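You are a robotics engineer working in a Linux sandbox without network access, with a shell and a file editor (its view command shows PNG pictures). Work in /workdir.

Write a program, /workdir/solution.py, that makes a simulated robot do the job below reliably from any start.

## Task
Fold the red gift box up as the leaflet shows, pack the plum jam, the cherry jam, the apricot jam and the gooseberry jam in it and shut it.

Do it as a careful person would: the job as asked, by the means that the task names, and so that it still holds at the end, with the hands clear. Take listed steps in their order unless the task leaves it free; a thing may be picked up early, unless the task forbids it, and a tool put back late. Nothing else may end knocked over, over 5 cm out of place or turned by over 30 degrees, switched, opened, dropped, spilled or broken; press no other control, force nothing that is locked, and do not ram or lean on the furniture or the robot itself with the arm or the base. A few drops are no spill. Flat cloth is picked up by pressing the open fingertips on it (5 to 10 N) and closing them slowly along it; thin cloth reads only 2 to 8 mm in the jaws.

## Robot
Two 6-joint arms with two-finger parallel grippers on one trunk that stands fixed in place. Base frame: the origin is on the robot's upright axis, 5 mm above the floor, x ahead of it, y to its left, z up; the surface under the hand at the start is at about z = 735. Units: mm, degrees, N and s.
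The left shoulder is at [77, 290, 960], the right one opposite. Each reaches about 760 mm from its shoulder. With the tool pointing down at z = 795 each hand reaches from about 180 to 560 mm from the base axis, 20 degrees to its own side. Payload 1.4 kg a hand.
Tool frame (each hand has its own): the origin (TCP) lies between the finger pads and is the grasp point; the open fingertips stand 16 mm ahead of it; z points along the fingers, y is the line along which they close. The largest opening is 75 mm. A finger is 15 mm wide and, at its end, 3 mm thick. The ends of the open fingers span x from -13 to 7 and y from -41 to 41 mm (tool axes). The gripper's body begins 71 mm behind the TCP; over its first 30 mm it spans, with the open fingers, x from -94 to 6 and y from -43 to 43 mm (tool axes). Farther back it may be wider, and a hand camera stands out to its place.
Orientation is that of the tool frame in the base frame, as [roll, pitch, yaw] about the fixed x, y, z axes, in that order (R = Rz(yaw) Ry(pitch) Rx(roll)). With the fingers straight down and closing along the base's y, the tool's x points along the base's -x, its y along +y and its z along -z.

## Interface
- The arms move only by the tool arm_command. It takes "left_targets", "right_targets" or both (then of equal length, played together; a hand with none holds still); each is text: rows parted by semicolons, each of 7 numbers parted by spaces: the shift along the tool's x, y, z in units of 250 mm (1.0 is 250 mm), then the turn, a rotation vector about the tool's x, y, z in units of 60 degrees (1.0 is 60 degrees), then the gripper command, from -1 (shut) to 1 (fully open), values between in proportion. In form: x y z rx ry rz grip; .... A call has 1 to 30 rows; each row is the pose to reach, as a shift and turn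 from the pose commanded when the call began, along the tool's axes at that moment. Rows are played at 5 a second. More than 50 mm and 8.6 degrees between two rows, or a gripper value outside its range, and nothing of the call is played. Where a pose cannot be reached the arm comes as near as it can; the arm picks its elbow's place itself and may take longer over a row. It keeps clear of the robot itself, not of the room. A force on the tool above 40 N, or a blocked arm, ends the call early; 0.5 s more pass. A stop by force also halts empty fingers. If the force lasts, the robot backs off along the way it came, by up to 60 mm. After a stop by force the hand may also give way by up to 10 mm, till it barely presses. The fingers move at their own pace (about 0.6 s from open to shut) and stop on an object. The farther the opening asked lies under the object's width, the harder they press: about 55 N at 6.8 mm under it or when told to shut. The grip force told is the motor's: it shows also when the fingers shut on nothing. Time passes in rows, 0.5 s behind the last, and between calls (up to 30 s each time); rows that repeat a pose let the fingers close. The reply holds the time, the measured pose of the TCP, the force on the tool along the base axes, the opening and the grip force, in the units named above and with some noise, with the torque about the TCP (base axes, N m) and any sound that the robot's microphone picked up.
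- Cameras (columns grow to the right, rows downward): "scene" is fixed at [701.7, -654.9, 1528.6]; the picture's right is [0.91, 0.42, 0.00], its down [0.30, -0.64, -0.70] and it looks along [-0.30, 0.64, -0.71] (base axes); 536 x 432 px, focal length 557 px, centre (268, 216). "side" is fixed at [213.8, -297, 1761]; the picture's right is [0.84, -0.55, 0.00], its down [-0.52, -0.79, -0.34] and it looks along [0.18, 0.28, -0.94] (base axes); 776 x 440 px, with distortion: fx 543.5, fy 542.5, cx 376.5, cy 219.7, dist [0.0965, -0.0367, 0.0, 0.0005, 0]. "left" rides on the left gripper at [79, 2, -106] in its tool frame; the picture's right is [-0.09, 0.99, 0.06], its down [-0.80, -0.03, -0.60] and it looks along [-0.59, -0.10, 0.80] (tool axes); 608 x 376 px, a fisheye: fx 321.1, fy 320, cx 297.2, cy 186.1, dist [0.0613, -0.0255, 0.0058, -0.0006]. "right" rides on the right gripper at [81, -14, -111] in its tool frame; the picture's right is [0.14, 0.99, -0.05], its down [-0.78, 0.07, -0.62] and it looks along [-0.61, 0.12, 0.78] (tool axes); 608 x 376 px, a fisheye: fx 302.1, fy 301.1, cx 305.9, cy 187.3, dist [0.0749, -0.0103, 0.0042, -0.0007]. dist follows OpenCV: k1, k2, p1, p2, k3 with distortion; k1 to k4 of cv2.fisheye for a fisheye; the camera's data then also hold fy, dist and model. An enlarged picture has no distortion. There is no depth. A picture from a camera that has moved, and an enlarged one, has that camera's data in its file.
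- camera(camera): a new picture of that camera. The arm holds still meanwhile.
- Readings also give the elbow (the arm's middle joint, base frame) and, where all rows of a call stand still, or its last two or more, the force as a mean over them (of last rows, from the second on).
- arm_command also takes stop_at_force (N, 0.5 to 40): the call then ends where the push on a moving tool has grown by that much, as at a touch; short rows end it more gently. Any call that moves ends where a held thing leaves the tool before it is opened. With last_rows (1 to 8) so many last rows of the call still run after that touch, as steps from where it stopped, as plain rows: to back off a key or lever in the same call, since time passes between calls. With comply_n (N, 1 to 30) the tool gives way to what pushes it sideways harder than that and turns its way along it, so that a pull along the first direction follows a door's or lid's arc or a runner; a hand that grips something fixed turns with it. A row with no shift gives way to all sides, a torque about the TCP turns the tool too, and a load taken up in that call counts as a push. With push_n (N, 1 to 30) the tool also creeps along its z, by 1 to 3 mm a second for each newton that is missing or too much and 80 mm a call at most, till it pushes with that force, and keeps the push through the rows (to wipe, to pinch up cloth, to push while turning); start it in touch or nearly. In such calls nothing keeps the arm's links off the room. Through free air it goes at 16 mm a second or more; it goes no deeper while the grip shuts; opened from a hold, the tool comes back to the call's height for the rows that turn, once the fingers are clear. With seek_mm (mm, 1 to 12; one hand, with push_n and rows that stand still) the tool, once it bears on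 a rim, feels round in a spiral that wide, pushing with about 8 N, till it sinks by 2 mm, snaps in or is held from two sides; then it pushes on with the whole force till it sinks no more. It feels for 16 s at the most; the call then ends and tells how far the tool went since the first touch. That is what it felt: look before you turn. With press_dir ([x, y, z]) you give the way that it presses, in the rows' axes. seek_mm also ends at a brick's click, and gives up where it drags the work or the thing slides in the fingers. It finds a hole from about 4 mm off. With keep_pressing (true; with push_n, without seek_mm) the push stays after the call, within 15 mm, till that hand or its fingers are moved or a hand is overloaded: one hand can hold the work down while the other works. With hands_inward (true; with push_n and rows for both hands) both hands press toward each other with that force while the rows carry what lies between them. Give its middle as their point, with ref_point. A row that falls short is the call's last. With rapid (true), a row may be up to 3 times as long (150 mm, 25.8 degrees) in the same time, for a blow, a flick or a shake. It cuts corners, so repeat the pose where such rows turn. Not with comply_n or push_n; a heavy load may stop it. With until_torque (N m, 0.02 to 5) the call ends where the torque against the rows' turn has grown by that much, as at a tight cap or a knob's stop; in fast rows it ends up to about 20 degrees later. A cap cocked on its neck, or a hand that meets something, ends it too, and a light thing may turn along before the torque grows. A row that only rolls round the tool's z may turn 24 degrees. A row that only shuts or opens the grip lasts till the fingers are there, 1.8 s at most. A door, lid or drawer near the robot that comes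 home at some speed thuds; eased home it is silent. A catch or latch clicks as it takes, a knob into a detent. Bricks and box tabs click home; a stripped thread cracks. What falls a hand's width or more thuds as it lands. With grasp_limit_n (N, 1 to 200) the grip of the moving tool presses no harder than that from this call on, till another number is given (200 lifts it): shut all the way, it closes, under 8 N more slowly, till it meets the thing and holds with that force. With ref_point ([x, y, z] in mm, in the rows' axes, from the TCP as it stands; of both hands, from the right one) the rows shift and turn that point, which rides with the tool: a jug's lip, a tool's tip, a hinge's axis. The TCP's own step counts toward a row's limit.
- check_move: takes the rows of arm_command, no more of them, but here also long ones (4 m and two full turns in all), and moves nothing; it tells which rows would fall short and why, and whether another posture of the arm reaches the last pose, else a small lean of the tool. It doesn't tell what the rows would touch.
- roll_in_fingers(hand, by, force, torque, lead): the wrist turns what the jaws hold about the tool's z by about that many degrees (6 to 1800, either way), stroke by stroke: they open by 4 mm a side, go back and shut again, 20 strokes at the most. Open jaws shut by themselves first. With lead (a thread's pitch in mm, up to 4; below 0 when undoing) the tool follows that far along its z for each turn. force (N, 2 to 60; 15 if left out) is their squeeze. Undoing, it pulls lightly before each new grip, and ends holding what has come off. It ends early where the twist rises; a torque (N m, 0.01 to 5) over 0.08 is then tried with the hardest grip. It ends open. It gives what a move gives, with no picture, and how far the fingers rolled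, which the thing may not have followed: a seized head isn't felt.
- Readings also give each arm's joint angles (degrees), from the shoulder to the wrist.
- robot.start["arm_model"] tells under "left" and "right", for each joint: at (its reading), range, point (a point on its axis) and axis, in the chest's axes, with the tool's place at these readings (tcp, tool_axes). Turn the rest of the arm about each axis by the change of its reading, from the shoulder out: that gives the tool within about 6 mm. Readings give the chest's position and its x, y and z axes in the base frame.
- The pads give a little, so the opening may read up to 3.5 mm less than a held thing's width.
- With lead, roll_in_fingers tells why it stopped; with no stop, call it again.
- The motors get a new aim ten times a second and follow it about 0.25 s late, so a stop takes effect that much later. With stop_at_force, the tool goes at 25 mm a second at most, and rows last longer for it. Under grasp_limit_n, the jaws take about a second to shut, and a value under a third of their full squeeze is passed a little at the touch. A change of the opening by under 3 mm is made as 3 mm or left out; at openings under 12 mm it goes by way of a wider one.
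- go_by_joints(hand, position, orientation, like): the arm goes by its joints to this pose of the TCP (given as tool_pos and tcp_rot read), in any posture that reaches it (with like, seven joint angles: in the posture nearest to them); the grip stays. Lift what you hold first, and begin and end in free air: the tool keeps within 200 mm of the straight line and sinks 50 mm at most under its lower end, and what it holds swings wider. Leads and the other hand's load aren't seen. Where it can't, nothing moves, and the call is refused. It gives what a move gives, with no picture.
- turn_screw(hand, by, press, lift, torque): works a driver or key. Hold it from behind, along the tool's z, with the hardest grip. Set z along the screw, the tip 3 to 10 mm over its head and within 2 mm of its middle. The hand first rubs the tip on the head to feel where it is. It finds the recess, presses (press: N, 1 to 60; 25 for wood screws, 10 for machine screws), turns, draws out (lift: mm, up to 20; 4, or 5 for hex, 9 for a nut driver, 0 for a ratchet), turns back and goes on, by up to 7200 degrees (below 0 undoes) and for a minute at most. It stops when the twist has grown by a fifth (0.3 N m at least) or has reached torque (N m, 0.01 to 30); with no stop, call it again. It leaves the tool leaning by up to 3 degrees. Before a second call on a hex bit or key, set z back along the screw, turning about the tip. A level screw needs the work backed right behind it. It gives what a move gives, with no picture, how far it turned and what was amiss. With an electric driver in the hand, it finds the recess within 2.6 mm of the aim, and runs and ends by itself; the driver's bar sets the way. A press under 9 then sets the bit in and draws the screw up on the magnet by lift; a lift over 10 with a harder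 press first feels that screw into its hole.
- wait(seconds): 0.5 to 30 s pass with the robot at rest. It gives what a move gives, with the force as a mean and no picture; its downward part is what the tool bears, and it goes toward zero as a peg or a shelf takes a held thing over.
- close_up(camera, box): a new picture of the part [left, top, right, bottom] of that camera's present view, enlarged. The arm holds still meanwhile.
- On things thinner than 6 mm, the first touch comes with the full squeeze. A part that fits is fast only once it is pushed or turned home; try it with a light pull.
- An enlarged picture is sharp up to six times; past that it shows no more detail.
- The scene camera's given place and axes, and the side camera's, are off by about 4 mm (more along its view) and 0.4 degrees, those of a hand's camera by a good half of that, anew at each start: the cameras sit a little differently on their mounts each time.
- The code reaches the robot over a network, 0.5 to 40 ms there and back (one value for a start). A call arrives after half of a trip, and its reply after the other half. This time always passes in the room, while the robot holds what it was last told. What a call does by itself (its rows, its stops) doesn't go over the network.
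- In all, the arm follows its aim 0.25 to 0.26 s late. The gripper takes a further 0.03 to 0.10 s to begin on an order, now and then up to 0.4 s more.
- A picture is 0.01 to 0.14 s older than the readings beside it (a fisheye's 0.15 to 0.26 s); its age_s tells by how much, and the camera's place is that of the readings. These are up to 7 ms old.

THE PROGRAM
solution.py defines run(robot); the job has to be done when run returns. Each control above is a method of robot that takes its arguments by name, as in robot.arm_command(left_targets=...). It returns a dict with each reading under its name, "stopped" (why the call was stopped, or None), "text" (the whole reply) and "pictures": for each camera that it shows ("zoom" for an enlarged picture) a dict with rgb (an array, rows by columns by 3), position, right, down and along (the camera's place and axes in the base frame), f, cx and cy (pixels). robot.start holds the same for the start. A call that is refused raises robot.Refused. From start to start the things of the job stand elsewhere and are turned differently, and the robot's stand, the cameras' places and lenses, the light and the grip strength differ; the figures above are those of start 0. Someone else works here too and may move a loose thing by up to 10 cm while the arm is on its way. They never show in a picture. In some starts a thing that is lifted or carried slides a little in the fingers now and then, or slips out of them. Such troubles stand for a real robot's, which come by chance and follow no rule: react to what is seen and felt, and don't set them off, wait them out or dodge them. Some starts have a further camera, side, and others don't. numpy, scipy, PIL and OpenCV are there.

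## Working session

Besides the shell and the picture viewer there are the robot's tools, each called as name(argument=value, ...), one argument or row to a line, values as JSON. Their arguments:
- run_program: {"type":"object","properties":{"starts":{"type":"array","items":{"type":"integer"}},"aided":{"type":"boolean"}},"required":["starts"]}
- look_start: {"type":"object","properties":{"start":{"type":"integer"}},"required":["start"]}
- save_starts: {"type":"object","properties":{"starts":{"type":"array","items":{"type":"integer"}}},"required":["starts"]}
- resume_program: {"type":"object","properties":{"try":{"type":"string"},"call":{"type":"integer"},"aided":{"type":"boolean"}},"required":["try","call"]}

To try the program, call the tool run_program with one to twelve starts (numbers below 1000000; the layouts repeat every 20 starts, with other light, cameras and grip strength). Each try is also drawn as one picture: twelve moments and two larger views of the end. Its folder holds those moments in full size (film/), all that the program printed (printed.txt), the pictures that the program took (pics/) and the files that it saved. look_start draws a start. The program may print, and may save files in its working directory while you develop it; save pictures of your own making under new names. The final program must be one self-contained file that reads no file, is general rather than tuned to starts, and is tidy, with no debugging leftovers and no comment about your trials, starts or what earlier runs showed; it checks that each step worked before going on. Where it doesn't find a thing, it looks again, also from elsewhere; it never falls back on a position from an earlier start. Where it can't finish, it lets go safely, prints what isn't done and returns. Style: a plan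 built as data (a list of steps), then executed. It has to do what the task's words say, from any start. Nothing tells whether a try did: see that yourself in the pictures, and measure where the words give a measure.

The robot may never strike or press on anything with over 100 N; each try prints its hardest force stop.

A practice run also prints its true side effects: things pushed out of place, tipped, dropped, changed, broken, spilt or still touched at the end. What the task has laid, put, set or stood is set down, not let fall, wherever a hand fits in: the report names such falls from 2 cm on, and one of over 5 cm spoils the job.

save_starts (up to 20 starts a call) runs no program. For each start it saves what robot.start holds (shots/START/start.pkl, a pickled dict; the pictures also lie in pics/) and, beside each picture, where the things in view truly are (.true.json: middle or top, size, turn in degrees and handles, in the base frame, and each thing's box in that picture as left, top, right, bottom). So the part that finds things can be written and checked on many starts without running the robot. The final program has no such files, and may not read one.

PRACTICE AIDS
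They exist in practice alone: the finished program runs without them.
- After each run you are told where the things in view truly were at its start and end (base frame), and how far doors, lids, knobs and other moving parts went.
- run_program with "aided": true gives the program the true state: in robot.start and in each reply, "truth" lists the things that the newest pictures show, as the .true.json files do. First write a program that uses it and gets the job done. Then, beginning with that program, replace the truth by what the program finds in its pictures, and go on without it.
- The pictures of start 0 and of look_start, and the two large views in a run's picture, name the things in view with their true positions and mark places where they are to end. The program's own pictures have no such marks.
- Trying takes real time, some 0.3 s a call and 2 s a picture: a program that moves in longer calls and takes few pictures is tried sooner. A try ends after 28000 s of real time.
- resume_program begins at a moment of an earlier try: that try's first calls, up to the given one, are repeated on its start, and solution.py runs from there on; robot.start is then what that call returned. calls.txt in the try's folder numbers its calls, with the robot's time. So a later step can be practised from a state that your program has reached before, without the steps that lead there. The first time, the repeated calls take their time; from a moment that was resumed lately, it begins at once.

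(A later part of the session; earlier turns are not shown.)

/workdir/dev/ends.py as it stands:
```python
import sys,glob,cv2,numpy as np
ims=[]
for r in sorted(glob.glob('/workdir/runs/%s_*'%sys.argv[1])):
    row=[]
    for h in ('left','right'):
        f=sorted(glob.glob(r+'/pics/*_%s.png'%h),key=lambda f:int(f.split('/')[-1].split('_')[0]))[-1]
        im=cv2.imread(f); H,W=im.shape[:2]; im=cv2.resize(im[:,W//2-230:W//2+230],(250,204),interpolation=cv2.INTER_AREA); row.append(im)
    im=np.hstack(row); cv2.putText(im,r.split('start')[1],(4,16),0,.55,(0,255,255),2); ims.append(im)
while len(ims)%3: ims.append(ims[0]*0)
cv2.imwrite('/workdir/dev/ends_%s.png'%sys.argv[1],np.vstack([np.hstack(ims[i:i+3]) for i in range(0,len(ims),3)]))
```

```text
truly, parts that move: red gift box back wall turns from 90 (shut) to 0 (open) degrees: -0 at the start, -1.4 to 90.8 on the way, 87.5 at the end; red gift box lid turns from 90 (shut) to 0 (open) degrees: 0 at the start, -0.1 to 91.4 on the way, 91.4 at the end; red gift box front wall turns from 90 (shut) to 0 (open) degrees: -0 at the start, -2.1 to 92.8 on the way, 89.4 at the end; red gift box left back ear turns from 90 (shut) to 0 (open) degrees: 0 at the start, -12.9 to 172 on the way, 89.4 at the end; red gift box right back ear turns from 90 (shut) to 0 (open) degrees: 0 at the start, -12.1 to 172 on the way, 89.5 at the end; red gift box wall top turns from 90 (shut) to 0 (open) degrees: -0 at the start, -0.3 to 90.6 on the way, 87.5 at the end; red gift box right front ear turns from 90 (shut) to 0 (open) degrees: -0 at the start, -10.9 to 128.9 on the way, 89.6 at the end; red gift box inner wall turns from 90 (shut) to 0 (open) degrees: -0 at the start, -0 to 122.1 on the way, 91.7 at the end
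raise the right side: the left arm stopped: stopped in row 2 (left hand): the force on the tool passed its limit at 40 N (the readings are from after the stop); the commanded pose is now the measured one
roll the front wall over till it locks: the creases are still too stiff
The box is folded, packed and shut.

start 3006: the program ran to its end; ended at 2316 s after 1286 calls; force stops 0; side effects: none; picture: runs/102_start3006/film.png
truly, at the start (base frame, mm): red gift box middle [398.0, -44.0, 736.0], turned -175.0 degrees; plum jam middle [649.0, -51.0, 763.0], turned 121.0 degrees; red gift box inside top [398.0, -46.0, 737.0], turned -175.0 degrees; cherry jam middle [618.0, -156.0, 763.0], turned 19.0 degrees; apricot jam middle [601.0, -302.0, 763.0], turned 127.0 degrees; gooseberry jam middle [616.0, -222.0, 763.0], turned 8.0 degrees; red gift box lid flap middle [422.0, -335.0, 736.0], turned to 0.0 degrees (shut 90.0, open 0.0); red gift box right lid wing middle [309.0, -255.0, 736.0], turned to 0.0 degrees (shut 90.0, open 0.0); red gift box lid middle [415.0, -242.0, 736.0], turned to 0.0 degrees (shut 90.0, open 0.0); red gift box right back ear middle [290.0, -155.0, 736.0], turned to 0.0 degrees (shut 90.0, open 0.0); red gift box back wall middle [406.0, -146.0, 736.0], turned to -0.0 degrees (shut 90.0, open 0.0); red gift box left lid wing middle [521.0, -237.0, 736.0], turned to 0.0 degrees (shut 90.0, open 0.0); red gift box left back ear middle [523.0, -135.0, 736.0], turned to 0.0 degrees (shut 90.0, open 0.0); red gift box right side middle [281.0, -54.0, 736.0], turned to 0.0 degrees (shut 90.0, open 0.0); jam board middle [628.0, -174.0, 739.0], turned -93.0 degrees; red gift box left side middle [514.0, -34.0, 736.0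], turned to 0.0 degrees (shut 90.0, open 0.0)
truly, at the end (base frame, mm): red gift box middle [367.0, -63.0, 736.0], turned -176.0 degrees; plum jam middle [328.0, -101.0, 758.0], turned -149.0 degrees; red gift box inside top [367.0, -65.0, 737.0], turned -176.0 degrees; cherry jam middle [398.0, -89.0, 758.0], turned -85.0 degrees; apricot jam middle [325.0, -45.0, 758.0], turned -126.0 degrees; gooseberry jam middle [391.0, -40.0, 758.0], turned 51.0 degrees; red gift box right back ear middle [310.0, -141.0, 762.0], turned to 89.4 degrees (shut 90.0, open 0.0); red gift box back wall middle [373.0, -141.0, 762.0], turned to 87.5 degrees (shut 90.0, open 0.0); red gift box left back ear middle [436.0, -132.0, 762.0], turned to 89.4 degrees (shut 90.0, open 0.0); red gift box lid middle [367.0, -70.0, 788.0], turned to 92.0 degrees (shut 90.0, open 0.0); red gift box right lid wing middle [283.0, -74.0, 768.0], turned to 98.7 degrees (shut 90.0, open 0.0); red gift box right side middle [276.0, -70.0, 762.0], turned to 89.7 degrees (shut 90.0, open 0.0)
truly, parts that move: red gift box lid flap turns from 90 (shut) to 0 (open) degrees: 0 at the start, 0 to 115.8 on the way, 87.7 at the end; red gift box right lid wing turns from 90 (shut) to 0 (open) degrees: 0 at the start, 0 to 172 on the way, 98.7 at the end; red gift box lid turns from 90 (shut) to 0 (open) degrees: 0 at the start, -0.1 to 92 on the way, 92 at the end; red gift box right back ear turns from 90 (shut) to 0 (open) degrees: 0 at the start, -18.1 to 172 on the way, 89.4 at the end; red gift box back wall turns from 90 (shut) to 0 (open) degrees: -0 at the start, -1 to 90.8 on the way, 87.5 at the end; red gift box left lid wing turns from 90 (shut) to 0 (open) degrees: 0 at the start, 0 to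 172 on the way, 98.2 at the end; red gift box left back ear turns from 90 (shut) to 0 (open) degrees: 0 at the start, -8.3 to 172 on the way, 89.4 at the end; red gift box right side turns from 90 (shut) to 0 (open) degrees: 0 at the start, 0 to 142.6 on the way, 89.7 at the end
roll the front wall over till it locks: the creases are still too stiff
The box is folded, packed and shut.

start 3007: the program ran to its end; ended at 2282 s after 1268 calls; force stops 0; side effects: none; picture: runs/102_start3007/film.png
truly, at the start (base frame, mm): red gift box middle [341.0, 108.0, 750.0], turned 157.0 degrees; plum jam middle [568.0, 149.0, 778.0], turned 52.0 degrees; red gift box inside top [340.0, 106.0, 752.0], turned 157.0 degrees; cherry jam middle [556.0, -110.0, 778.0], turned 21.0 degrees; apricot jam middle [545.0, 11.0, 778.0], turned -94.0 degrees; gooseberry jam middle [556.0, 64.0, 778.0], turned 26.0 degrees; red gift box left lid wing middle [359.0, -120.0, 750.0], turned to 0.0 degrees (shut 90.0, open 0.0); red gift box front wall middle [381.0, 202.0, 750.0], turned to -0.0 degrees (shut 90.0, open 0.0); red gift box wall top middle [392.0, 228.0, 750.0], turned to -0.0 degrees (shut 90.0, open 0.0); red gift box lid middle [262.0, -76.0, 750.0], turned to -0.0 degrees (shut 90.0, open 0.0); red gift box right front ear middle [273.0, 248.0, 750.0], turned to -0.0 degrees (shut 90.0, open 0.0); red gift box inner wall middle [403.0, 254.0, 750.0], turned to -0.0 degrees (shut 90.0, open 0.0); red gift box left back ear middle [408.0, -32.0, 750.0], turned to 0.0 degrees (shut 90.0, open 0.0); red gift box back wall middle [300.0, 14.0, 750.0], turned to -0.0 degrees (shut 90.0, open 0.0); red gift box lid flap middle [226.0, -161.0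, 750.0], turned to 0.0 degrees (shut 90.0, open 0.0); red gift box right side middle [233.0, 154.0, 750.0], turned to 0.0 degrees (shut 90.0, open 0.0)
truly, at the end (base frame, mm): red gift box middle [368.0, 16.0, 750.0], turned 177.0 degrees; plum jam middle [328.0, -3.0, 773.0], turned -8.0 degrees; red gift box inside top [368.0, 14.0, 752.0], turned 177.0 degrees; cherry jam middle [398.0, -23.0, 773.0], turned 116.0 degrees; apricot jam middle [332.0, 40.0, 773.0], turned -60.0 degrees; gooseberry jam middle [397.0, 48.0, 773.0], turned -29.0 degrees; red gift box wall top middle [372.0, 89.0, 801.0], turned to 87.3 degrees (shut 90.0, open 0.0); red gift box right front ear middle [310.0, 93.0, 776.0], turned to 89.6 degrees (shut 90.0, open 0.0); red gift box front wall middle [372.0, 93.0, 776.0], turned to 89.4 degrees (shut 90.0, open 0.0); red gift box inner wall middle [372.0, 86.0, 776.0], turned to 91.9 degrees (shut 90.0, open 0.0); red gift box lid flap middle [372.0, 81.0, 775.0], turned to 85.4 degrees (shut 90.0, open 0.0); red gift box left front ear middle [434.0, 86.0, 775.0], turned to 89.6 degrees (shut 90.0, open 0.0); red gift box back wall middle [364.0, -62.0, 776.0], turned to 87.7 degrees (shut 90.0, open 0.0); red gift box right back ear middle [301.0, -54.0, 776.0], turned to 90.2 degrees (shut 90.0, open 0.0); red gift box left back ear middle [427.0, -60.0, 775.0], turned to 90.5 degrees (shut 90.0, open 0.0)
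truly, parts that move: red gift box left lid wing turns from 90 (shut) to 0 (open) degrees: 0 at the start, 0 to 172 on the way, 98.9 at the end; red gift box front wall turns from 90 (shut) to 0 (open) degrees: -0 at the start, -1.5 to 91.3 on the way, 89.4 at the end; red gift box wall top turns from 90 (shut) to 0 (open) degrees: -0 at the start, -0.2 to 89.7 on the way, 87.3 at the end; red gift box lid turns from 90 (shut) to 0 (open) degrees: -0 at the start, -0.1 to 94.4 on the way, 94.4 at the end; red gift box right front ear turns from 90 (shut) to 0 (open) degrees: -0 at the start, -16.9 to 139.2 on the way, 89.6 at the end; red gift box inner wall turns from 90 (shut) to 0 (open) degrees: -0 at the start, -0.1 to 119.2 on the way, 91.9 at the end; red gift box left back ear turns from 90 (shut) to 0 (open) degrees: 0 at the start, -13.5 to 172 on the way, 90.5 at the end; red gift box back wall turns from 90 (shut) to 0 (open) degrees: -0 at the start, -0.5 to 90.8 on the way, 87.7 at the end
The box is folded, packed and shut.

start 3008: the program ran to its end; ended at 2418 s after 1374 calls; force stops 1, the hardest at 40 N; side effects: none; picture: runs/102_start3008/film.png
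truly, at the start (base frame, mm): red gift box middle [399.0, -92.0, 742.0], turned 175.0 degrees; plum jam middle [629.0, -99.0, 768.0], turned -72.0 degrees; red gift box inside top [399.0, -93.0, 743.0], turned 175.0 degrees; cherry jam middle [613.0, -22.0, 768.0], turned 74.0 degrees; apricot jam middle [638.0, 81.0, 768.0], turned -4.0 degrees; gooseberry jam middle [634.0, -171.0, 768.0], turned -20.0 degrees; red gift box right front ear middle [292.0, 21.0, 742.0], turned to -0.0 degrees (shut 90.0, open 0.0); red gift box inner wall middle [413.0, 67.0, 742.0], turned to -0.0 degrees (shut 90.0, open 0.0); red gift box wall top middle [411.0, 39.0, 742.0], turned to -0.0 degrees (shut 90.0, open 0.0); red gift box front wall middle [408.0, 10.0, 742.0], turned to -0.0 degrees (shut 90.0, open 0.0); red gift box right back ear middle [274.0, -183.0, 742.0], turned to 0.0 degrees (shut 90.0, open 0.0); red gift box back wall middle [390.0, -194.0, 742.0], turned to -0.0 degrees (shut 90.0, open 0.0); red gift box right lid wing middle [275.0, -284.0, 742.0], turned to 0.0 degrees (shut 90.0, open 0.0); red gift box lid middle [382.0, -290.0, 742.0], turned to 0.0 degrees (shut 90.0, open 0.0); red gift box right side middle [282.0, -81.0, 742.0], turned to 0.0 degrees (shut 90.0, open 0.0); red gift box lid flap middle [374.0, -382.0, 742.0], turned to 0.0 degrees (shut 90.0, open 0.0)
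truly, at the end (base frame, mm): red gift box middle [362.0, 10.0, 742.0], turned 175.0 degrees; plum jam middle [319.0, -27.0, 763.0], turned -44.0 degrees; red gift box inside top [362.0, 8.0, 743.0], turned 175.0 degrees; cherry jam middle [391.0, -27.0, 763.0], turned -91.0 degrees; apricot jam middle [326.0, 48.0, 763.0], turned -37.0 degrees; gooseberry jam middle [393.0, 28.0, 763.0], turned -16.0 degrees; red gift box wall top middle [369.0, 83.0, 793.0], turned to 86.8 degrees (shut 90.0, open 0.0); red gift box right front ear middle [307.0, 89.0, 768.0], turned to 89.6 degrees (shut 90.0, open 0.0); red gift box front wall middle [370.0, 87.0, 768.0], turned to 89.4 degrees (shut 90.0, open 0.0); red gift box inner wall middle [369.0, 79.0, 768.0], turned to 92.4 degrees (shut 90.0, open 0.0); red gift box lid flap middle [369.0, 75.0, 774.0], turned to 87.8 degrees (shut 90.0, open 0.0); red gift box back wall middle [355.0, -67.0, 768.0], turned to 87.5 degrees (shut 90.0, open 0.0); red gift box left front ear middle [432.0, 77.0, 768.0], turned to 89.6 degrees (shut 90.0, open 0.0); red gift box right back ear middle [293.0, -57.0, 768.0], turned to 89.4 degrees (shut 90.0, open 0.0); red gift box left back ear middle [419.0, -69.0, 768.0], turned to 89.4 degrees (shut 90.0, open 0.0)
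truly, parts that move: red gift box right front ear turns from 90 (shut) to 0 (open) degrees: -0 at the start, -9.8 to 128.2 on the way, 89.6 at the end; red gift box inner wall turns from 90 (shut) to 0 (open) degrees: -0 at the start, -0 to 122.1 on the way, 92.4 at the end; red gift box wall top turns from 90 (shut) to 0 (open) degrees: -0 at the start, -0.3 to 90 on the way, 86.8 at the end; red gift box front wall turns from 90 (shut) to 0 (open) degrees: -0 at the start, -2.8 to 92.8 on the way, 89.4 at the end; red gift box right back ear turns from 90 (shut) to 0 (open) degrees: 0 at the start, -9.8 to 172 on the way, 89.4 at the end; red gift box back wall turns from 90 (shut) to 0 (open) degrees: -0 at the start, -1.2 to 90.8 on the way, 87.5 at the end; red gift box right lid wing turns from 90 (shut) to 0 (open) degrees: 0 at the start, 0 to 172 on the way, 98.6 at the end; red gift box lid turns from 90 (shut) to 0 (open) degrees: 0 at the start, -0.1 to 91.8 on the way, 91.8 at the end
raise the right side: the left arm stopped: stopped in row 1 (left hand): the force on the tool passed its limit at 40 N (the readings are from after the stop); the commanded pose is now the measured one
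roll the front wall over till it locks: the creases are still too stiff
The box is folded, packed and shut.

start 3009: the program ran to its end; ended at 2260 s after 1287 calls; force stops 0; side effects: none; picture: runs/102_start3009/film.png
truly, at the start (base frame, mm): red gift box middle [355.0, -14.0, 748.0], turned 133.0 degrees; plum jam middle [538.0, -191.0, 776.0], turned -179.0 degrees; red gift box inside top [353.0, -16.0, 749.0], turned 133.0 degrees; cherry jam middle [535.0, -124.0, 776.0], turned 28.0 degrees; apricot jam middle [494.0, -259.0, 776.0], turned -74.0 degrees; gooseberry jam middle [559.0, -54.0, 776.0], turned -47.0 degrees; red gift box right side middle [274.0, 71.0, 748.0], turned to 0.0 degrees (shut 90.0, open 0.0); red gift box right back ear middle [200.0, 1.0, 748.0], turned to 0.0 degrees (shut 90.0, open 0.0); red gift box back wall middle [280.0, -85.0, 748.0], turned to -0.0 degrees (shut 90.0, open 0.0); red gift box left lid wing middle [281.0, -231.0, 748.0], turned to 0.0 degrees (shut 90.0, open 0.0); red gift box right front ear middle [349.0, 141.0, 748.0], turned to -0.0 degrees (shut 90.0, open 0.0); red gift box left back ear middle [361.0, -169.0, 748.0], turned to 0.0 degrees (shut 90.0, open 0.0); red gift box right lid wing middle [134.0, -76.0, 748.0], turned to 0.0 degrees (shut 90.0, open 0.0); red gift box front wall middle [429.0, 56.0, 748.0], turned to -0.0 degrees (shut 90.0, open 0.0); red gift box lid middle [210.0, -151.0, 748.0], turned to -0.0 degrees (shut 90.0, open 0.0); red gift box wall top middle [450.0, 76.0, 748.0], turned to -0.0 degrees (shut 90.0, open 0.0)
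truly, at the end (base frame, mm): red gift box middle [361.0, 17.0, 748.0], turned 175.0 degrees; plum jam middle [323.0, -15.0, 770.0], turned 173.0 degrees; red gift box inside top [361.0, 15.0, 749.0], turned 175.0 degrees; cherry jam middle [390.0, -19.0, 770.0], turned 122.0 degrees; apricot jam middle [322.0, 40.0, 770.0], turned 46.0 degrees; gooseberry jam middle [390.0, 33.0, 770.0], turned 16.0 degrees; red gift box wall top middle [367.0, 90.0, 799.0], turned to 89.6 degrees (shut 90.0, open 0.0); red gift box right front ear middle [305.0, 95.0, 774.0], turned to 89.6 degrees (shut 90.0, open 0.0); red gift box front wall middle [367.0, 94.0, 773.0], turned to 89.4 degrees (shut 90.0, open 0.0); red gift box inner wall middle [367.0, 86.0, 774.0], turned to 89.6 degrees (shut 90.0, open 0.0); red gift box lid flap middle [366.0, 82.0, 777.0], turned to 86.9 degrees (shut 90.0, open 0.0); red gift box left front ear middle [429.0, 85.0, 774.0], turned to 89.6 degrees (shut 90.0, open 0.0); jam board middle [537.0, -163.0, 751.0], turned -107.0 degrees; red gift box back wall middle [355.0, -60.0, 773.0], turned to 87.6 degrees (shut 90.0, open 0.0); red gift box right back ear middle [292.0, -51.0, 774.0], turned to 89.4 degrees (shut 90.0, open 0.0); red gift box left back ear middle [418.0, -61.0, 774.0], turned to 89.4 degrees (shut 90.0, open 0.0)
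truly, parts that move: red gift box right side turns from 90 (shut) to 0 (open) degrees: 0 at the start, 0 to 141.7 on the way, 89.4 at the end; red gift box right back ear turns from 90 (shut) to 0 (open) degrees: 0 at the start, -14.8 to 172 on the way, 89.4 at the end; red gift box back wall turns from 90 (shut) to 0 (open) degrees: -0 at the start, -0.4 to 90.8 on the way, 87.6 at the end; red gift box left lid wing turns from 90 (shut) to 0 (open) degrees: 0 at the start, 0 to 172 on the way, 99.1 at the end; red gift box right front ear turns from 90 (shut) to 0 (open) degrees: -0 at the start, -14.9 to 138.1 on the way, 89.6 at the end; red gift box left back ear turns from 90 (shut) to 0 (open) degrees: 0 at the start, -12.6 to 172 on the way, 89.4 at the end; red gift box right lid wing turns from 90 (shut) to 0 (open) degrees: 0 at the start, 0 to 172 on the way, 99 at the end; red gift box front wall turns from 90 (shut) to 0 (open) degrees: -0 at the start, -1.2 to 92.5 on the way, 89.4 at the end
The box is folded, packed and shut.
```

```bash
cd /workdir; python3 dev/ends.py 102; python3 -c "
from PIL import Image; print(Image.open('dev/ends_102.png').size)"
```

```text
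(1500, 816)
```

View /workdir/dev/ends_102.png

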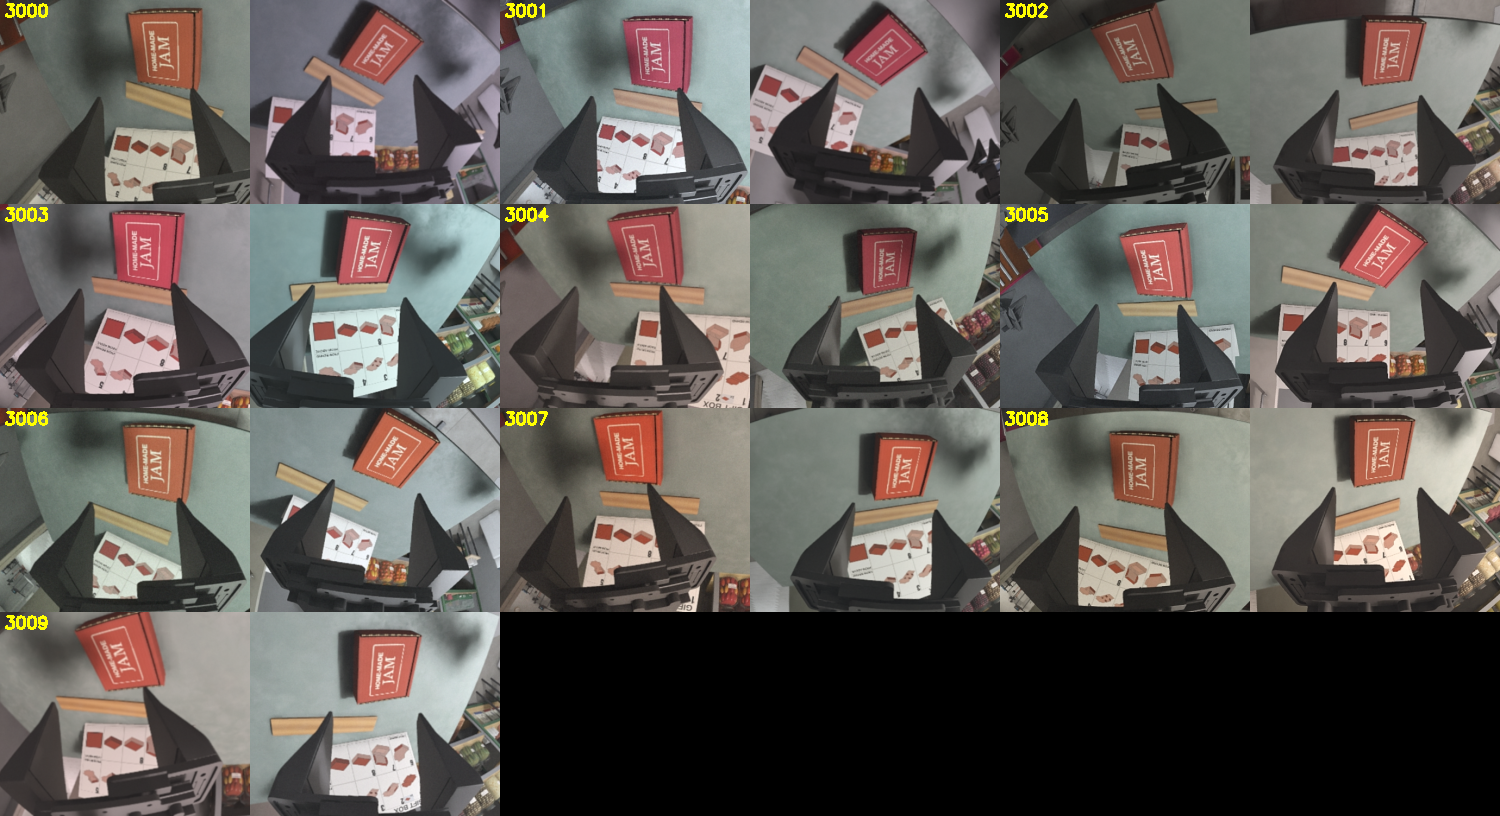

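run_program(
  starts=[3010,3011,3012,3013,3014,3015,3016,3017,3018,3019],
)

```text
start 3010: the program ran to its end; ended at 4961 s after 2945 calls; force stops 0; side effects: none; picture: runs/103_start3010/film.png
truly, at the start (base frame, mm): red gift box middle [323.0, -49.0, 747.0], turned 166.0 degrees; plum jam middle [550.0, -84.0, 772.0], turned 155.0 degrees; red gift box inside top [323.0, -51.0, 749.0], turned 166.0 degrees; cherry jam middle [560.0, -159.0, 772.0], turned -177.0 degrees; apricot jam middle [551.0, -11.0, 772.0], turned -4.0 degrees; gooseberry jam middle [545.0, 73.0, 772.0], turned 148.0 degrees; red gift box wall top middle [356.0, 78.0, 747.0], turned to -0.0 degrees (shut 90.0, open 0.0); red gift box front wall middle [349.0, 50.0, 747.0], turned to -0.0 degrees (shut 90.0, open 0.0); red gift box left lid wing middle [376.0, -272.0, 747.0], turned to 0.0 degrees (shut 90.0, open 0.0); red gift box inner wall middle [363.0, 105.0, 747.0], turned to -0.0 degrees (shut 90.0, open 0.0); red gift box left back ear middle [411.0, -177.0, 747.0], turned to 0.0 degrees (shut 90.0, open 0.0); red gift box right front ear middle [235.0, 79.0, 747.0], turned to -0.0 degrees (shut 90.0, open 0.0); red gift box lid middle [274.0, -242.0, 747.0], turned to -0.0 degrees (shut 90.0, open 0.0); red gift box back wall middle [298.0, -148.0, 747.0], turned to -0.0 degrees (shut 90.0, open 0.0); red gift box right side middle [210.0, -20.0, 747.0], turned to 0.0 degrees (shut 90.0, open 0.0); red gift box left front ear middle [462.0, 21.0, 747.0], turned to -0.0 degrees (shut 90.0, open 0.0)
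truly, at the end (base frame, mm): red gift box middle [365.0, -15.0, 748.0], turned 168.0 degrees; plum jam middle [550.0, -84.0, 772.0], turned 155.0 degrees; red gift box inside top [365.0, -16.0, 749.0], turned 168.0 degrees; cherry jam middle [560.0, -159.0, 772.0], turned -177.0 degrees; apricot jam middle [551.0, -11.0, 772.0], turned -4.0 degrees; gooseberry jam middle [545.0, 73.0, 772.0], turned 148.0 degrees; red gift box lid flap middle [307.0, -301.0, 747.0], turned to 0.0 degrees (shut 90.0, open 0.0); red gift box lid middle [326.0, -210.0, 748.0], turned to -0.0 degrees (shut 90.0, open 0.0); red gift box left lid wing middle [429.0, -234.0, 748.0], turned to 0.1 degrees (shut 90.0, open 0.0); red gift box right lid wing middle [221.0, -192.0, 748.0], turned to 0.1 degrees (shut 90.0, open 0.0); red gift box inner wall middle [387.0, 90.0, 819.0], turned to 17.5 degrees (shut 90.0, open 0.0); red gift box back wall middle [345.0, -115.0, 748.0], turned to 0.0 degrees (shut 90.0, open 0.0); red gift box wall top middle [387.0, 92.0, 791.0], turned to 28.2 degrees (shut 90.0, open 0.0); red gift box left back ear middle [415.0, -104.0, 776.0], turned to 81.8 degrees (shut 90.0, open 0.0); red gift box right front ear middle [316.0, 74.0, 776.0], turned to 81.7 degrees (shut 90.0, open 0.0); red gift box right back ear middle [285.0, -77.0, 776.0], turned to 81.9 degrees (shut 90.0, open 0.0)
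truly, parts that move: red gift box wall top turns from 90 (shut) to 0 (open) degrees: -0 at the start, -0.2 to 53.3 on the way, 28.2 at the end; red gift box front wall turns from 90 (shut) to 0 (open) degrees: -0 at the start, -1.5 to 92.5 on the way, 51 at the end; red gift box left lid wing turns from 90 (shut) to 0 (open) degrees: 0 at the start, 0 to 0.1 on the way, 0.1 at the end; red gift box inner wall turns from 90 (shut) to 0 (open) degrees: -0 at the start, -0 to 35 on the way, 17.5 at the end; red gift box left back ear turns from 90 (shut) to 0 (open) degrees: 0 at the start, -9.6 to 138.4 on the way, 81.8 at the end; red gift box right front ear turns from 90 (shut) to 0 (open) degrees: -0 at the start, -14.7 to 137 on the way, 81.7 at the end; red gift box lid turns from 90 (shut) to 0 (open) degrees: -0 at the start, -0.2 to 0.2 on the way, -0 at the end; red gift box back wall turns from 90 (shut) to 0 (open) degrees: -0 at the start, -0.3 to 0.4 on the way, 0 at the end
roll the front wall over till it locks: the box doesn't slide where it should
roll the front wall over till it locks: the box doesn't slide where it should
roll the front wall over till it locks: the box doesn't slide where it should
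roll the front wall over till it locks: the box doesn't slide where it should
roll the front wall over till it locks: the box doesn't slide where it should
roll the front wall over till it locks: the box doesn't slide where it should
roll the front wall over till it locks: the box doesn't slide where it should
roll the front wall over till it locks: the box doesn't slide where it should
roll the front wall over till it locks: the box doesn't slide where it should
roll the front wall over till it locks: the box doesn't slide where it should
roll the front wall over till it locks: the box doesn't slide where it should
roll the front wall over till it locks: the box doesn't slide where it should
Not done: roll the front wall over till it locks; crease the left back ear; crease the right back ear; raise the back wall; fold the left wing in; fold the right wing in; fold the flap in; pack the plum jam; pack the cherry jam; pack the apricot jam; pack the gooseberry jam; shut the lid

start 3011: the program ran to its end; ended at 2642 s after 1468 calls; force stops 0; side effects: none; picture: runs/103_start3011/film.png
truly, at the start (base frame, mm): red gift box middle [284.0, -33.0, 735.0], turned -166.0 degrees; plum jam middle [500.0, -18.0, 762.0], turned 23.0 degrees; red gift box inside top [284.0, -34.0, 736.0], turned -166.0 degrees; cherry jam middle [505.0, -108.0, 762.0], turned -53.0 degrees; apricot jam middle [508.0, 47.0, 762.0], turned 50.0 degrees; gooseberry jam middle [491.0, 129.0, 762.0], turned -149.0 degrees; red gift box back wall middle [309.0, -132.0, 735.0], turned to -0.0 degrees (shut 90.0, open 0.0); red gift box left front ear middle [372.0, 96.0, 735.0], turned to -0.0 degrees (shut 90.0, open 0.0); red gift box wall top middle [251.0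, 94.0, 735.0], turned to -0.0 degrees (shut 90.0, open 0.0); red gift box front wall middle [259.0, 66.0, 735.0], turned to -0.0 degrees (shut 90.0, open 0.0); red gift box inner wall middle [244.0, 122.0, 735.0], turned to -0.0 degrees (shut 90.0, open 0.0); red gift box left back ear middle [422.0, -102.0, 735.0], turned to 0.0 degrees (shut 90.0, open 0.0); red gift box lid middle [333.0, -226.0, 735.0], turned to 0.0 degrees (shut 90.0, open 0.0); red gift box right back ear middle [196.0, -160.0, 735.0], turned to 0.0 degrees (shut 90.0, open 0.0); red gift box left side middle [397.0, -4.0, 735.0], turned to 0.0 degrees (shut 90.0, open 0.0); red gift box right side middle [170.0, -62.0, 735.0], turned to 0.0 degrees (shut 90.0, open 0.0)
truly, at the end (base frame, mm): red gift box middle [355.0, -18.0, 735.0], turned 174.0 degrees; plum jam middle [382.0, -55.0, 757.0], turned 116.0 degrees; red gift box inside top [355.0, -20.0, 736.0], turned 174.0 degrees; cherry jam middle [317.0, 1.0, 757.0], turned 43.0 degrees; apricot jam middle [319.0, -49.0, 757.0], turned -78.0 degrees; gooseberry jam middle [387.0, 10.0, 757.0], turned 117.0 degrees; red gift box back wall middle [347.0, -96.0, 760.0], turned to 87.8 degrees (shut 90.0, open 0.0); red gift box right back ear middle [284.0, -85.0, 760.0], turned to 89.7 degrees (shut 90.0, open 0.0); red gift box left back ear middle [410.0, -98.0, 760.0], turned to 89.6 degrees (shut 90.0, open 0.0); red gift box wall top middle [363.0, 55.0, 786.0], turned to 87.3 degrees (shut 90.0, open 0.0); red gift box right front ear middle [301.0, 61.0, 760.0], turned to 89.6 degrees (shut 90.0, open 0.0); red gift box front wall middle [363.0, 58.0, 760.0], turned to 89.4 degrees (shut 90.0, open 0.0); red gift box inner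 wall middle [363.0, 51.0, 761.0], turned to 91.9 degrees (shut 90.0, open 0.0); red gift box lid flap middle [362.0, 46.0, 758.0], turned to 84.9 degrees (shut 90.0, open 0.0)
truly, parts that move: red gift box back wall turns from 90 (shut) to 0 (open) degrees: -0 at the start, -1.9 to 90.8 on the way, 87.8 at the end; red gift box left front ear turns from 90 (shut) to 0 (open) degrees: -0 at the start, -11.1 to 131.7 on the way, 89.6 at the end; red gift box wall top turns from 90 (shut) to 0 (open) degrees: -0 at the start, -0.1 to 90 on the way, 87.3 at the end; red gift box front wall turns from 90 (shut) to 0 (open) degrees: -0 at the start, -0.1 to 91.9 on the way, 89.4 at the end; red gift box inner wall turns from 90 (shut) to 0 (open) degrees: -0 at the start, -0.1 to 123.6 on the way, 91.9 at the end; red gift box left back ear turns from 90 (shut) to 0 (open) degrees: 0 at the start, -11.1 to 172 on the way, 89.6 at the end; red gift box lid turns from 90 (shut) to 0 (open) degrees: 0 at the start, -0.2 to 94.9 on the way, 94.9 at the end; red gift box right back ear turns from 90 (shut) to 0 (open) degrees: 0 at the start, -18 to 172 on the way, 89.7 at the end
raise the left side: the right arm stopped: stopped in row 1 (right hand): the arm was blocked (hand on something outside); the commanded pose is now the measured one
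raise the left side: the right arm stopped: stopped in row 1 (right hand): the arm was blocked (hand on something outside); the commanded pose is now the measured one
roll the front wall over till it locks: the creases are still too stiff
The box is folded, packed and shut.

start 3012: the program ran to its end; ended at 2301 s after 1305 calls; force stops 0; side effects: none; picture: runs/103_start3012/film.png
truly, at the start (base frame, mm): red gift box middle [312.0, -80.0, 744.0], turned 164.0 degrees; plum jam middle [515.0, 226.0, 770.0], turned 143.0 degrees; red gift box inside top [312.0, -82.0, 746.0], turned 164.0 degrees; cherry jam middle [502.0, 5.0, 770.0], turned 158.0 degrees; apricot jam middle [504.0, -70.0, 770.0], turned -103.0 degrees; gooseberry jam middle [518.0, 103.0, 770.0], turned 71.0 degrees; red gift box back wall middle [285.0, -179.0, 744.0], turned to -0.0 degrees (shut 90.0, open 0.0); red gift box left side middle [425.0, -112.0, 744.0], turned to 0.0 degrees (shut 90.0, open 0.0); red gift box right side middle [199.0, -48.0, 744.0], turned to 0.0 degrees (shut 90.0, open 0.0); red gift box front wall middle [340.0, 18.0, 744.0], turned to -0.0 degrees (shut 90.0, open 0.0); red gift box left back ear middle [397.0, -210.0, 744.0], turned to 0.0 degrees (shut 90.0, open 0.0); red gift box right back ear middle [172.0, -146.0, 744.0], turned to 0.0 degrees (shut 90.0, open 0.0); red gift box wall top middle [348.0, 46.0, 744.0], turned to -0.0 degrees (shut 90.0, open 0.0); red gift box lid middle [258.0, -272.0, 744.0], turned to -0.0 degrees (shut 90.0, open 0.0); red gift box left front ear middle [453.0, -13.0, 744.0], turned to -0.0 degrees (shut 90.0, open 0.0); red gift box right front ear middle [227.0, 50.0, 744.0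], turned to -0.0 degrees (shut 90.0, open 0.0)
truly, at the end (base frame, mm): red gift box middle [365.0, 12.0, 744.0], turned 176.0 degrees; plum jam middle [328.0, -7.0, 765.0], turned 13.0 degrees; red gift box inside top [365.0, 11.0, 746.0], turned 176.0 degrees; cherry jam middle [393.0, -14.0, 765.0], turned 58.0 degrees; apricot jam middle [328.0, 41.0, 765.0], turned -10.0 degrees; gooseberry jam middle [401.0, 36.0, 765.0], turned 148.0 degrees; red gift box wall top middle [371.0, 86.0, 795.0], turned to 89.4 degrees (shut 90.0, open 0.0); red gift box right front ear middle [309.0, 90.0, 770.0], turned to 89.6 degrees (shut 90.0, open 0.0); red gift box front wall middle [371.0, 89.0, 770.0], turned to 89.4 degrees (shut 90.0, open 0.0); red gift box inner wall middle [371.0, 82.0, 770.0], turned to 89.8 degrees (shut 90.0, open 0.0); red gift box lid flap middle [370.0, 77.0, 772.0], turned to 86.4 degrees (shut 90.0, open 0.0); red gift box back wall middle [360.0, -65.0, 770.0], turned to 87.6 degrees (shut 90.0, open 0.0); red gift box right back ear middle [297.0, -56.0, 770.0], turned to 89.9 degrees (shut 90.0, open 0.0); red gift box left front ear middle [433.0, 81.0, 770.0], turned to 89.6 degrees (shut 90.0, open 0.0); red gift box left back ear middle [423.0, -66.0, 770.0], turned to 89.5 degrees (shut 90.0, open 0.0)
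truly, parts that move: red gift box back wall turns from 90 (shut) to 0 (open) degrees: -0 at the start, -2 to 90.8 on the way, 87.6 at the end; red gift box left side turns from 90 (shut) to 0 (open) degrees: 0 at the start, 0 to 143.9 on the way, 89.8 at the end; red gift box right side turns from 90 (shut) to 0 (open) degrees: 0 at the start, 0 to 142.8 on the way, 89.6 at the end; red gift box front wall turns from 90 (shut) to 0 (open) degrees: -0 at the start, -1 to 92.5 on the way, 89.4 at the end; red gift box left back ear turns from 90 (shut) to 0 (open) degrees: 0 at the start, -21.6 to 172 on the way, 89.5 at the end; red gift box right back ear turns from 90 (shut) to 0 (open) degrees: 0 at the start, -18.5 to 172 on the way, 89.9 at the end; red gift box wall top turns from 90 (shut) to 0 (open) degrees: -0 at the start, -0.1 to 91.1 on the way, 89.4 at the end; red gift box lid turns from 90 (shut) to 0 (open) degrees: -0 at the start, -0.1 to 93.3 on the way, 93.3 at the end
raise the left side: the right arm stopped: stopped in row 1 (right hand): the arm was blocked (hand on something outside); the commanded pose is now the measured one
roll the front wall over till it locks: the tabs don't click home
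The box is folded, packed and shut.

start 3013: the program ran to its end; ended at 2353 s after 1346 calls; force stops 0; side effects: none; picture: runs/103_start3013/film.png
truly, at the start (base frame, mm): red gift box middle [421.0, -75.0, 748.0], turned 154.0 degrees; plum jam middle [645.0, -130.0, 775.0], turned -76.0 degrees; red gift box inside top [421.0, -77.0, 750.0], turned 154.0 degrees; cherry jam middle [621.0, -183.0, 775.0], turned -26.0 degrees; apricot jam middle [591.0, -260.0, 775.0], turned -44.0 degrees; gooseberry jam middle [670.0, -44.0, 775.0], turned 114.0 degrees; red gift box right side middle [316.0, -24.0, 748.0], turned to 0.0 degrees (shut 90.0, open 0.0); red gift box right front ear middle [362.0, 68.0, 748.0], turned to -0.0 degrees (shut 90.0, open 0.0); red gift box lid middle [333.0, -254.0, 748.0], turned to -0.0 degrees (shut 90.0, open 0.0); red gift box right back ear middle [271.0, -115.0, 748.0], turned to 0.0 degrees (shut 90.0, open 0.0); red gift box right lid wing middle [237.0, -210.0, 748.0], turned to 0.0 degrees (shut 90.0, open 0.0); red gift box lid flap middle [293.0, -337.0, 748.0], turned to 0.0 degrees (shut 90.0, open 0.0); red gift box back wall middle [376.0, -167.0, 748.0], turned to -0.0 degrees (shut 90.0, open 0.0); red gift box left lid wing middle [428.0, -304.0, 748.0], turned to 0.0 degrees (shut 90.0, open 0.0); red gift box front wall middle [466.0, 16.0, 748.0], turned to -0.0 degrees (shut 90.0, open 0.0); red gift box left back ear middle [481.0, -218.0, 748.0], turned to 0.0 degrees (shut 90.0, open 0.0)
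truly, at the end (base frame, mm): red gift box middle [365.0, 17.0, 748.0], turned 176.0 degrees; plum jam middle [324.0, -14.0, 771.0], turned -45.0 degrees; red gift box inside top [364.0, 15.0, 750.0], turned 176.0 degrees; cherry jam middle [394.0, -21.0, 771.0], turned 75.0 degrees; apricot jam middle [325.0, 40.0, 771.0], turned 48.0 degrees; gooseberry jam middle [395.0, 37.0, 771.0], turned 166.0 degrees; red gift box wall top middle [370.0, 90.0, 800.0], turned to 90.2 degrees (shut 90.0, open 0.0); red gift box right front ear middle [308.0, 95.0, 774.0], turned to 89.6 degrees (shut 90.0, open 0.0); red gift box front wall middle [371.0, 93.0, 774.0], turned to 89.4 degrees (shut 90.0, open 0.0); red gift box inner wall middle [370.0, 86.0, 774.0], turned to 89.0 degrees (shut 90.0, open 0.0); red gift box lid flap middle [370.0, 82.0, 779.0], turned to 87.5 degrees (shut 90.0, open 0.0); red gift box left front ear middle [432.0, 85.0, 774.0], turned to 89.6 degrees (shut 90.0, open 0.0); red gift box back wall middle [359.0, -61.0, 774.0], turned to 87.6 degrees (shut 90.0, open 0.0); red gift box right back ear middle [296.0, -51.0, 774.0], turned to 90.3 degrees (shut 90.0, open 0.0); red gift box left back ear middle [422.0, -61.0, 774.0], turned to 90.9 degrees (shut 90.0, open 0.0)
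truly, parts that move: red gift box right side turns from 90 (shut) to 0 (open) degrees: 0 at the start, 0 to 143.5 on the way, 89.4 at the end; red gift box right front ear turns from 90 (shut) to 0 (open) degrees: -0 at the start, -20.5 to 137.4 on the way, 89.6 at the end; red gift box lid turns from 90 (shut) to 0 (open) degrees: -0 at the start, -0.1 to 92.2 on the way, 92.2 at the end; red gift box right back ear turns from 90 (shut) to 0 (open) degrees: 0 at the start, -20.4 to 172 on the way, 90.3 at the end; red gift box right lid wing turns from 90 (shut) to 0 (open) degrees: 0 at the start, 0 to 172 on the way, 99.1 at the end; red gift box lid flap turns from 90 (shut) to 0 (open) degrees: 0 at the start, 0 to 118.6 on the way, 87.5 at the end; red gift box back wall turns from 90 (shut) to 0 (open) degrees: -0 at the start, -1.1 to 90.8 on the way, 87.6 at the end; red gift box left lid wing turns from 90 (shut) to 0 (open) degrees: 0 at the start, 0 to 172 on the way, 98.7 at the end
The box is folded, packed and shut.

start 3014: the program ran to its end; ended at 2608 s after 1447 calls; force stops 0; side effects: none; picture: runs/103_start3014/film.png
truly, at the start (base frame, mm): red gift box middle [258.0, 101.0, 735.0], turned 176.0 degrees; plum jam middle [521.0, 6.0, 763.0], turned 99.0 degrees; red gift box inside top [257.0, 100.0, 737.0], turned 176.0 degrees; cherry jam middle [492.0, 224.0, 763.0], turned 63.0 degrees; apricot jam middle [514.0, 139.0, 763.0], turned -86.0 degrees; gooseberry jam middle [504.0, 81.0, 763.0], turned -111.0 degrees; red gift box back wall middle [250.0, -1.0, 735.0], turned to -0.0 degrees (shut 90.0, open 0.0); red gift box lid middle [243.0, -98.0, 735.0], turned to 0.0 degrees (shut 90.0, open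 0.0); red gift box left back ear middle [367.0, -9.0, 735.0], turned to 0.0 degrees (shut 90.0, open 0.0); red gift box left lid wing middle [349.0, -108.0, 735.0], turned to 0.0 degrees (shut 90.0, open 0.0); red gift box inner wall middle [269.0, 260.0, 735.0], turned to -0.0 degrees (shut 90.0, open 0.0); red gift box wall top middle [267.0, 232.0, 735.0], turned to -0.0 degrees (shut 90.0, open 0.0); red gift box front wall middle [265.0, 203.0, 735.0], turned to -0.0 degrees (shut 90.0, open 0.0); red gift box right back ear middle [134.0, 8.0, 735.0], turned to 0.0 degrees (shut 90.0, open 0.0); red gift box right lid wing middle [137.0, -93.0, 735.0], turned to 0.0 degrees (shut 90.0, open 0.0); red gift box left front ear middle [382.0, 195.0, 735.0], turned to -0.0 degrees (shut 90.0, open 0.0)
truly, at the end (base frame, mm): red gift box middle [361.0, 20.0, 735.0], turned 174.0 degrees; plum jam middle [322.0, -1.0, 757.0], turned 61.0 degrees; red gift box inside top [361.0, 18.0, 737.0], turned 174.0 degrees; cherry jam middle [384.0, -8.0, 757.0], turned -43.0 degrees; apricot jam middle [324.0, 54.0, 757.0], turned -134.0 degrees; gooseberry jam middle [392.0, 47.0, 757.0], turned 169.0 degrees; red gift box right front ear middle [306.0, 99.0, 761.0], turned to 89.6 degrees (shut 90.0, open 0.0); red gift box wall top middle [368.0, 93.0, 787.0], turned to 86.4 degrees (shut 90.0, open 0.0); red gift box front wall middle [369.0, 96.0, 761.0], turned to 89.4 degrees (shut 90.0, open 0.0); red gift box inner wall middle [368.0, 89.0, 762.0], turned to 92.8 degrees (shut 90.0, open 0.0); red gift box lid flap middle [368.0, 84.0, 765.0], turned to 87.1 degrees (shut 90.0, open 0.0); red gift box left front ear middle [430.0, 86.0, 761.0], turned to 89.6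 degrees (shut 90.0, open 0.0); red gift box back wall middle [353.0, -58.0, 761.0], turned to 87.7 degrees (shut 90.0, open 0.0); jam board middle [505.0, 124.0, 738.0], turned -87.0 degrees; red gift box right back ear middle [290.0, -47.0, 761.0], turned to 90.4 degrees (shut 90.0, open 0.0); red gift box left back ear middle [416.0, -59.0, 761.0], turned to 90.9 degrees (shut 90.0, open 0.0)
truly, parts that move: red gift box back wall turns from 90 (shut) to 0 (open) degrees: -0 at the start, -1.5 to 90.8 on the way, 87.7 at the end; red gift box lid turns from 90 (shut) to 0 (open) degrees: 0 at the start, -0.2 to 92.6 on the way, 92.6 at the end; red gift box left back ear turns from 90 (shut) to 0 (open) degrees: 0 at the start, -19.2 to 172 on the way, 90.9 at the end; red gift box left lid wing turns from 90 (shut) to 0 (open) degrees: 0 at the start, 0 to 172 on the way, 98.7 at the end; red gift box inner wall turns from 90 (shut) to 0 (open) degrees: -0 at the start, -0 to 122.5 on the way, 92.8 at the end; red gift box wall top turns from 90 (shut) to 0 (open) degrees: -0 at the start, -0.3 to 89.7 on the way, 86.4 at the end; red gift box front wall turns from 90 (shut) to 0 (open) degrees: -0 at the start, -1 to 92.9 on the way, 89.4 at the end; red gift box right back ear turns from 90 (shut) to 0 (open) degrees: 0 at the start, -12.1 to 172 on the way, 90.4 at the end
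roll the front wall over till it locks: the creases are still too stiff
The box is folded, packed and shut.

start 3015: the program ran to its end; ended at 2623 s after 1474 calls; force stops 0; side effects: none; picture: runs/103_start3015/film.png
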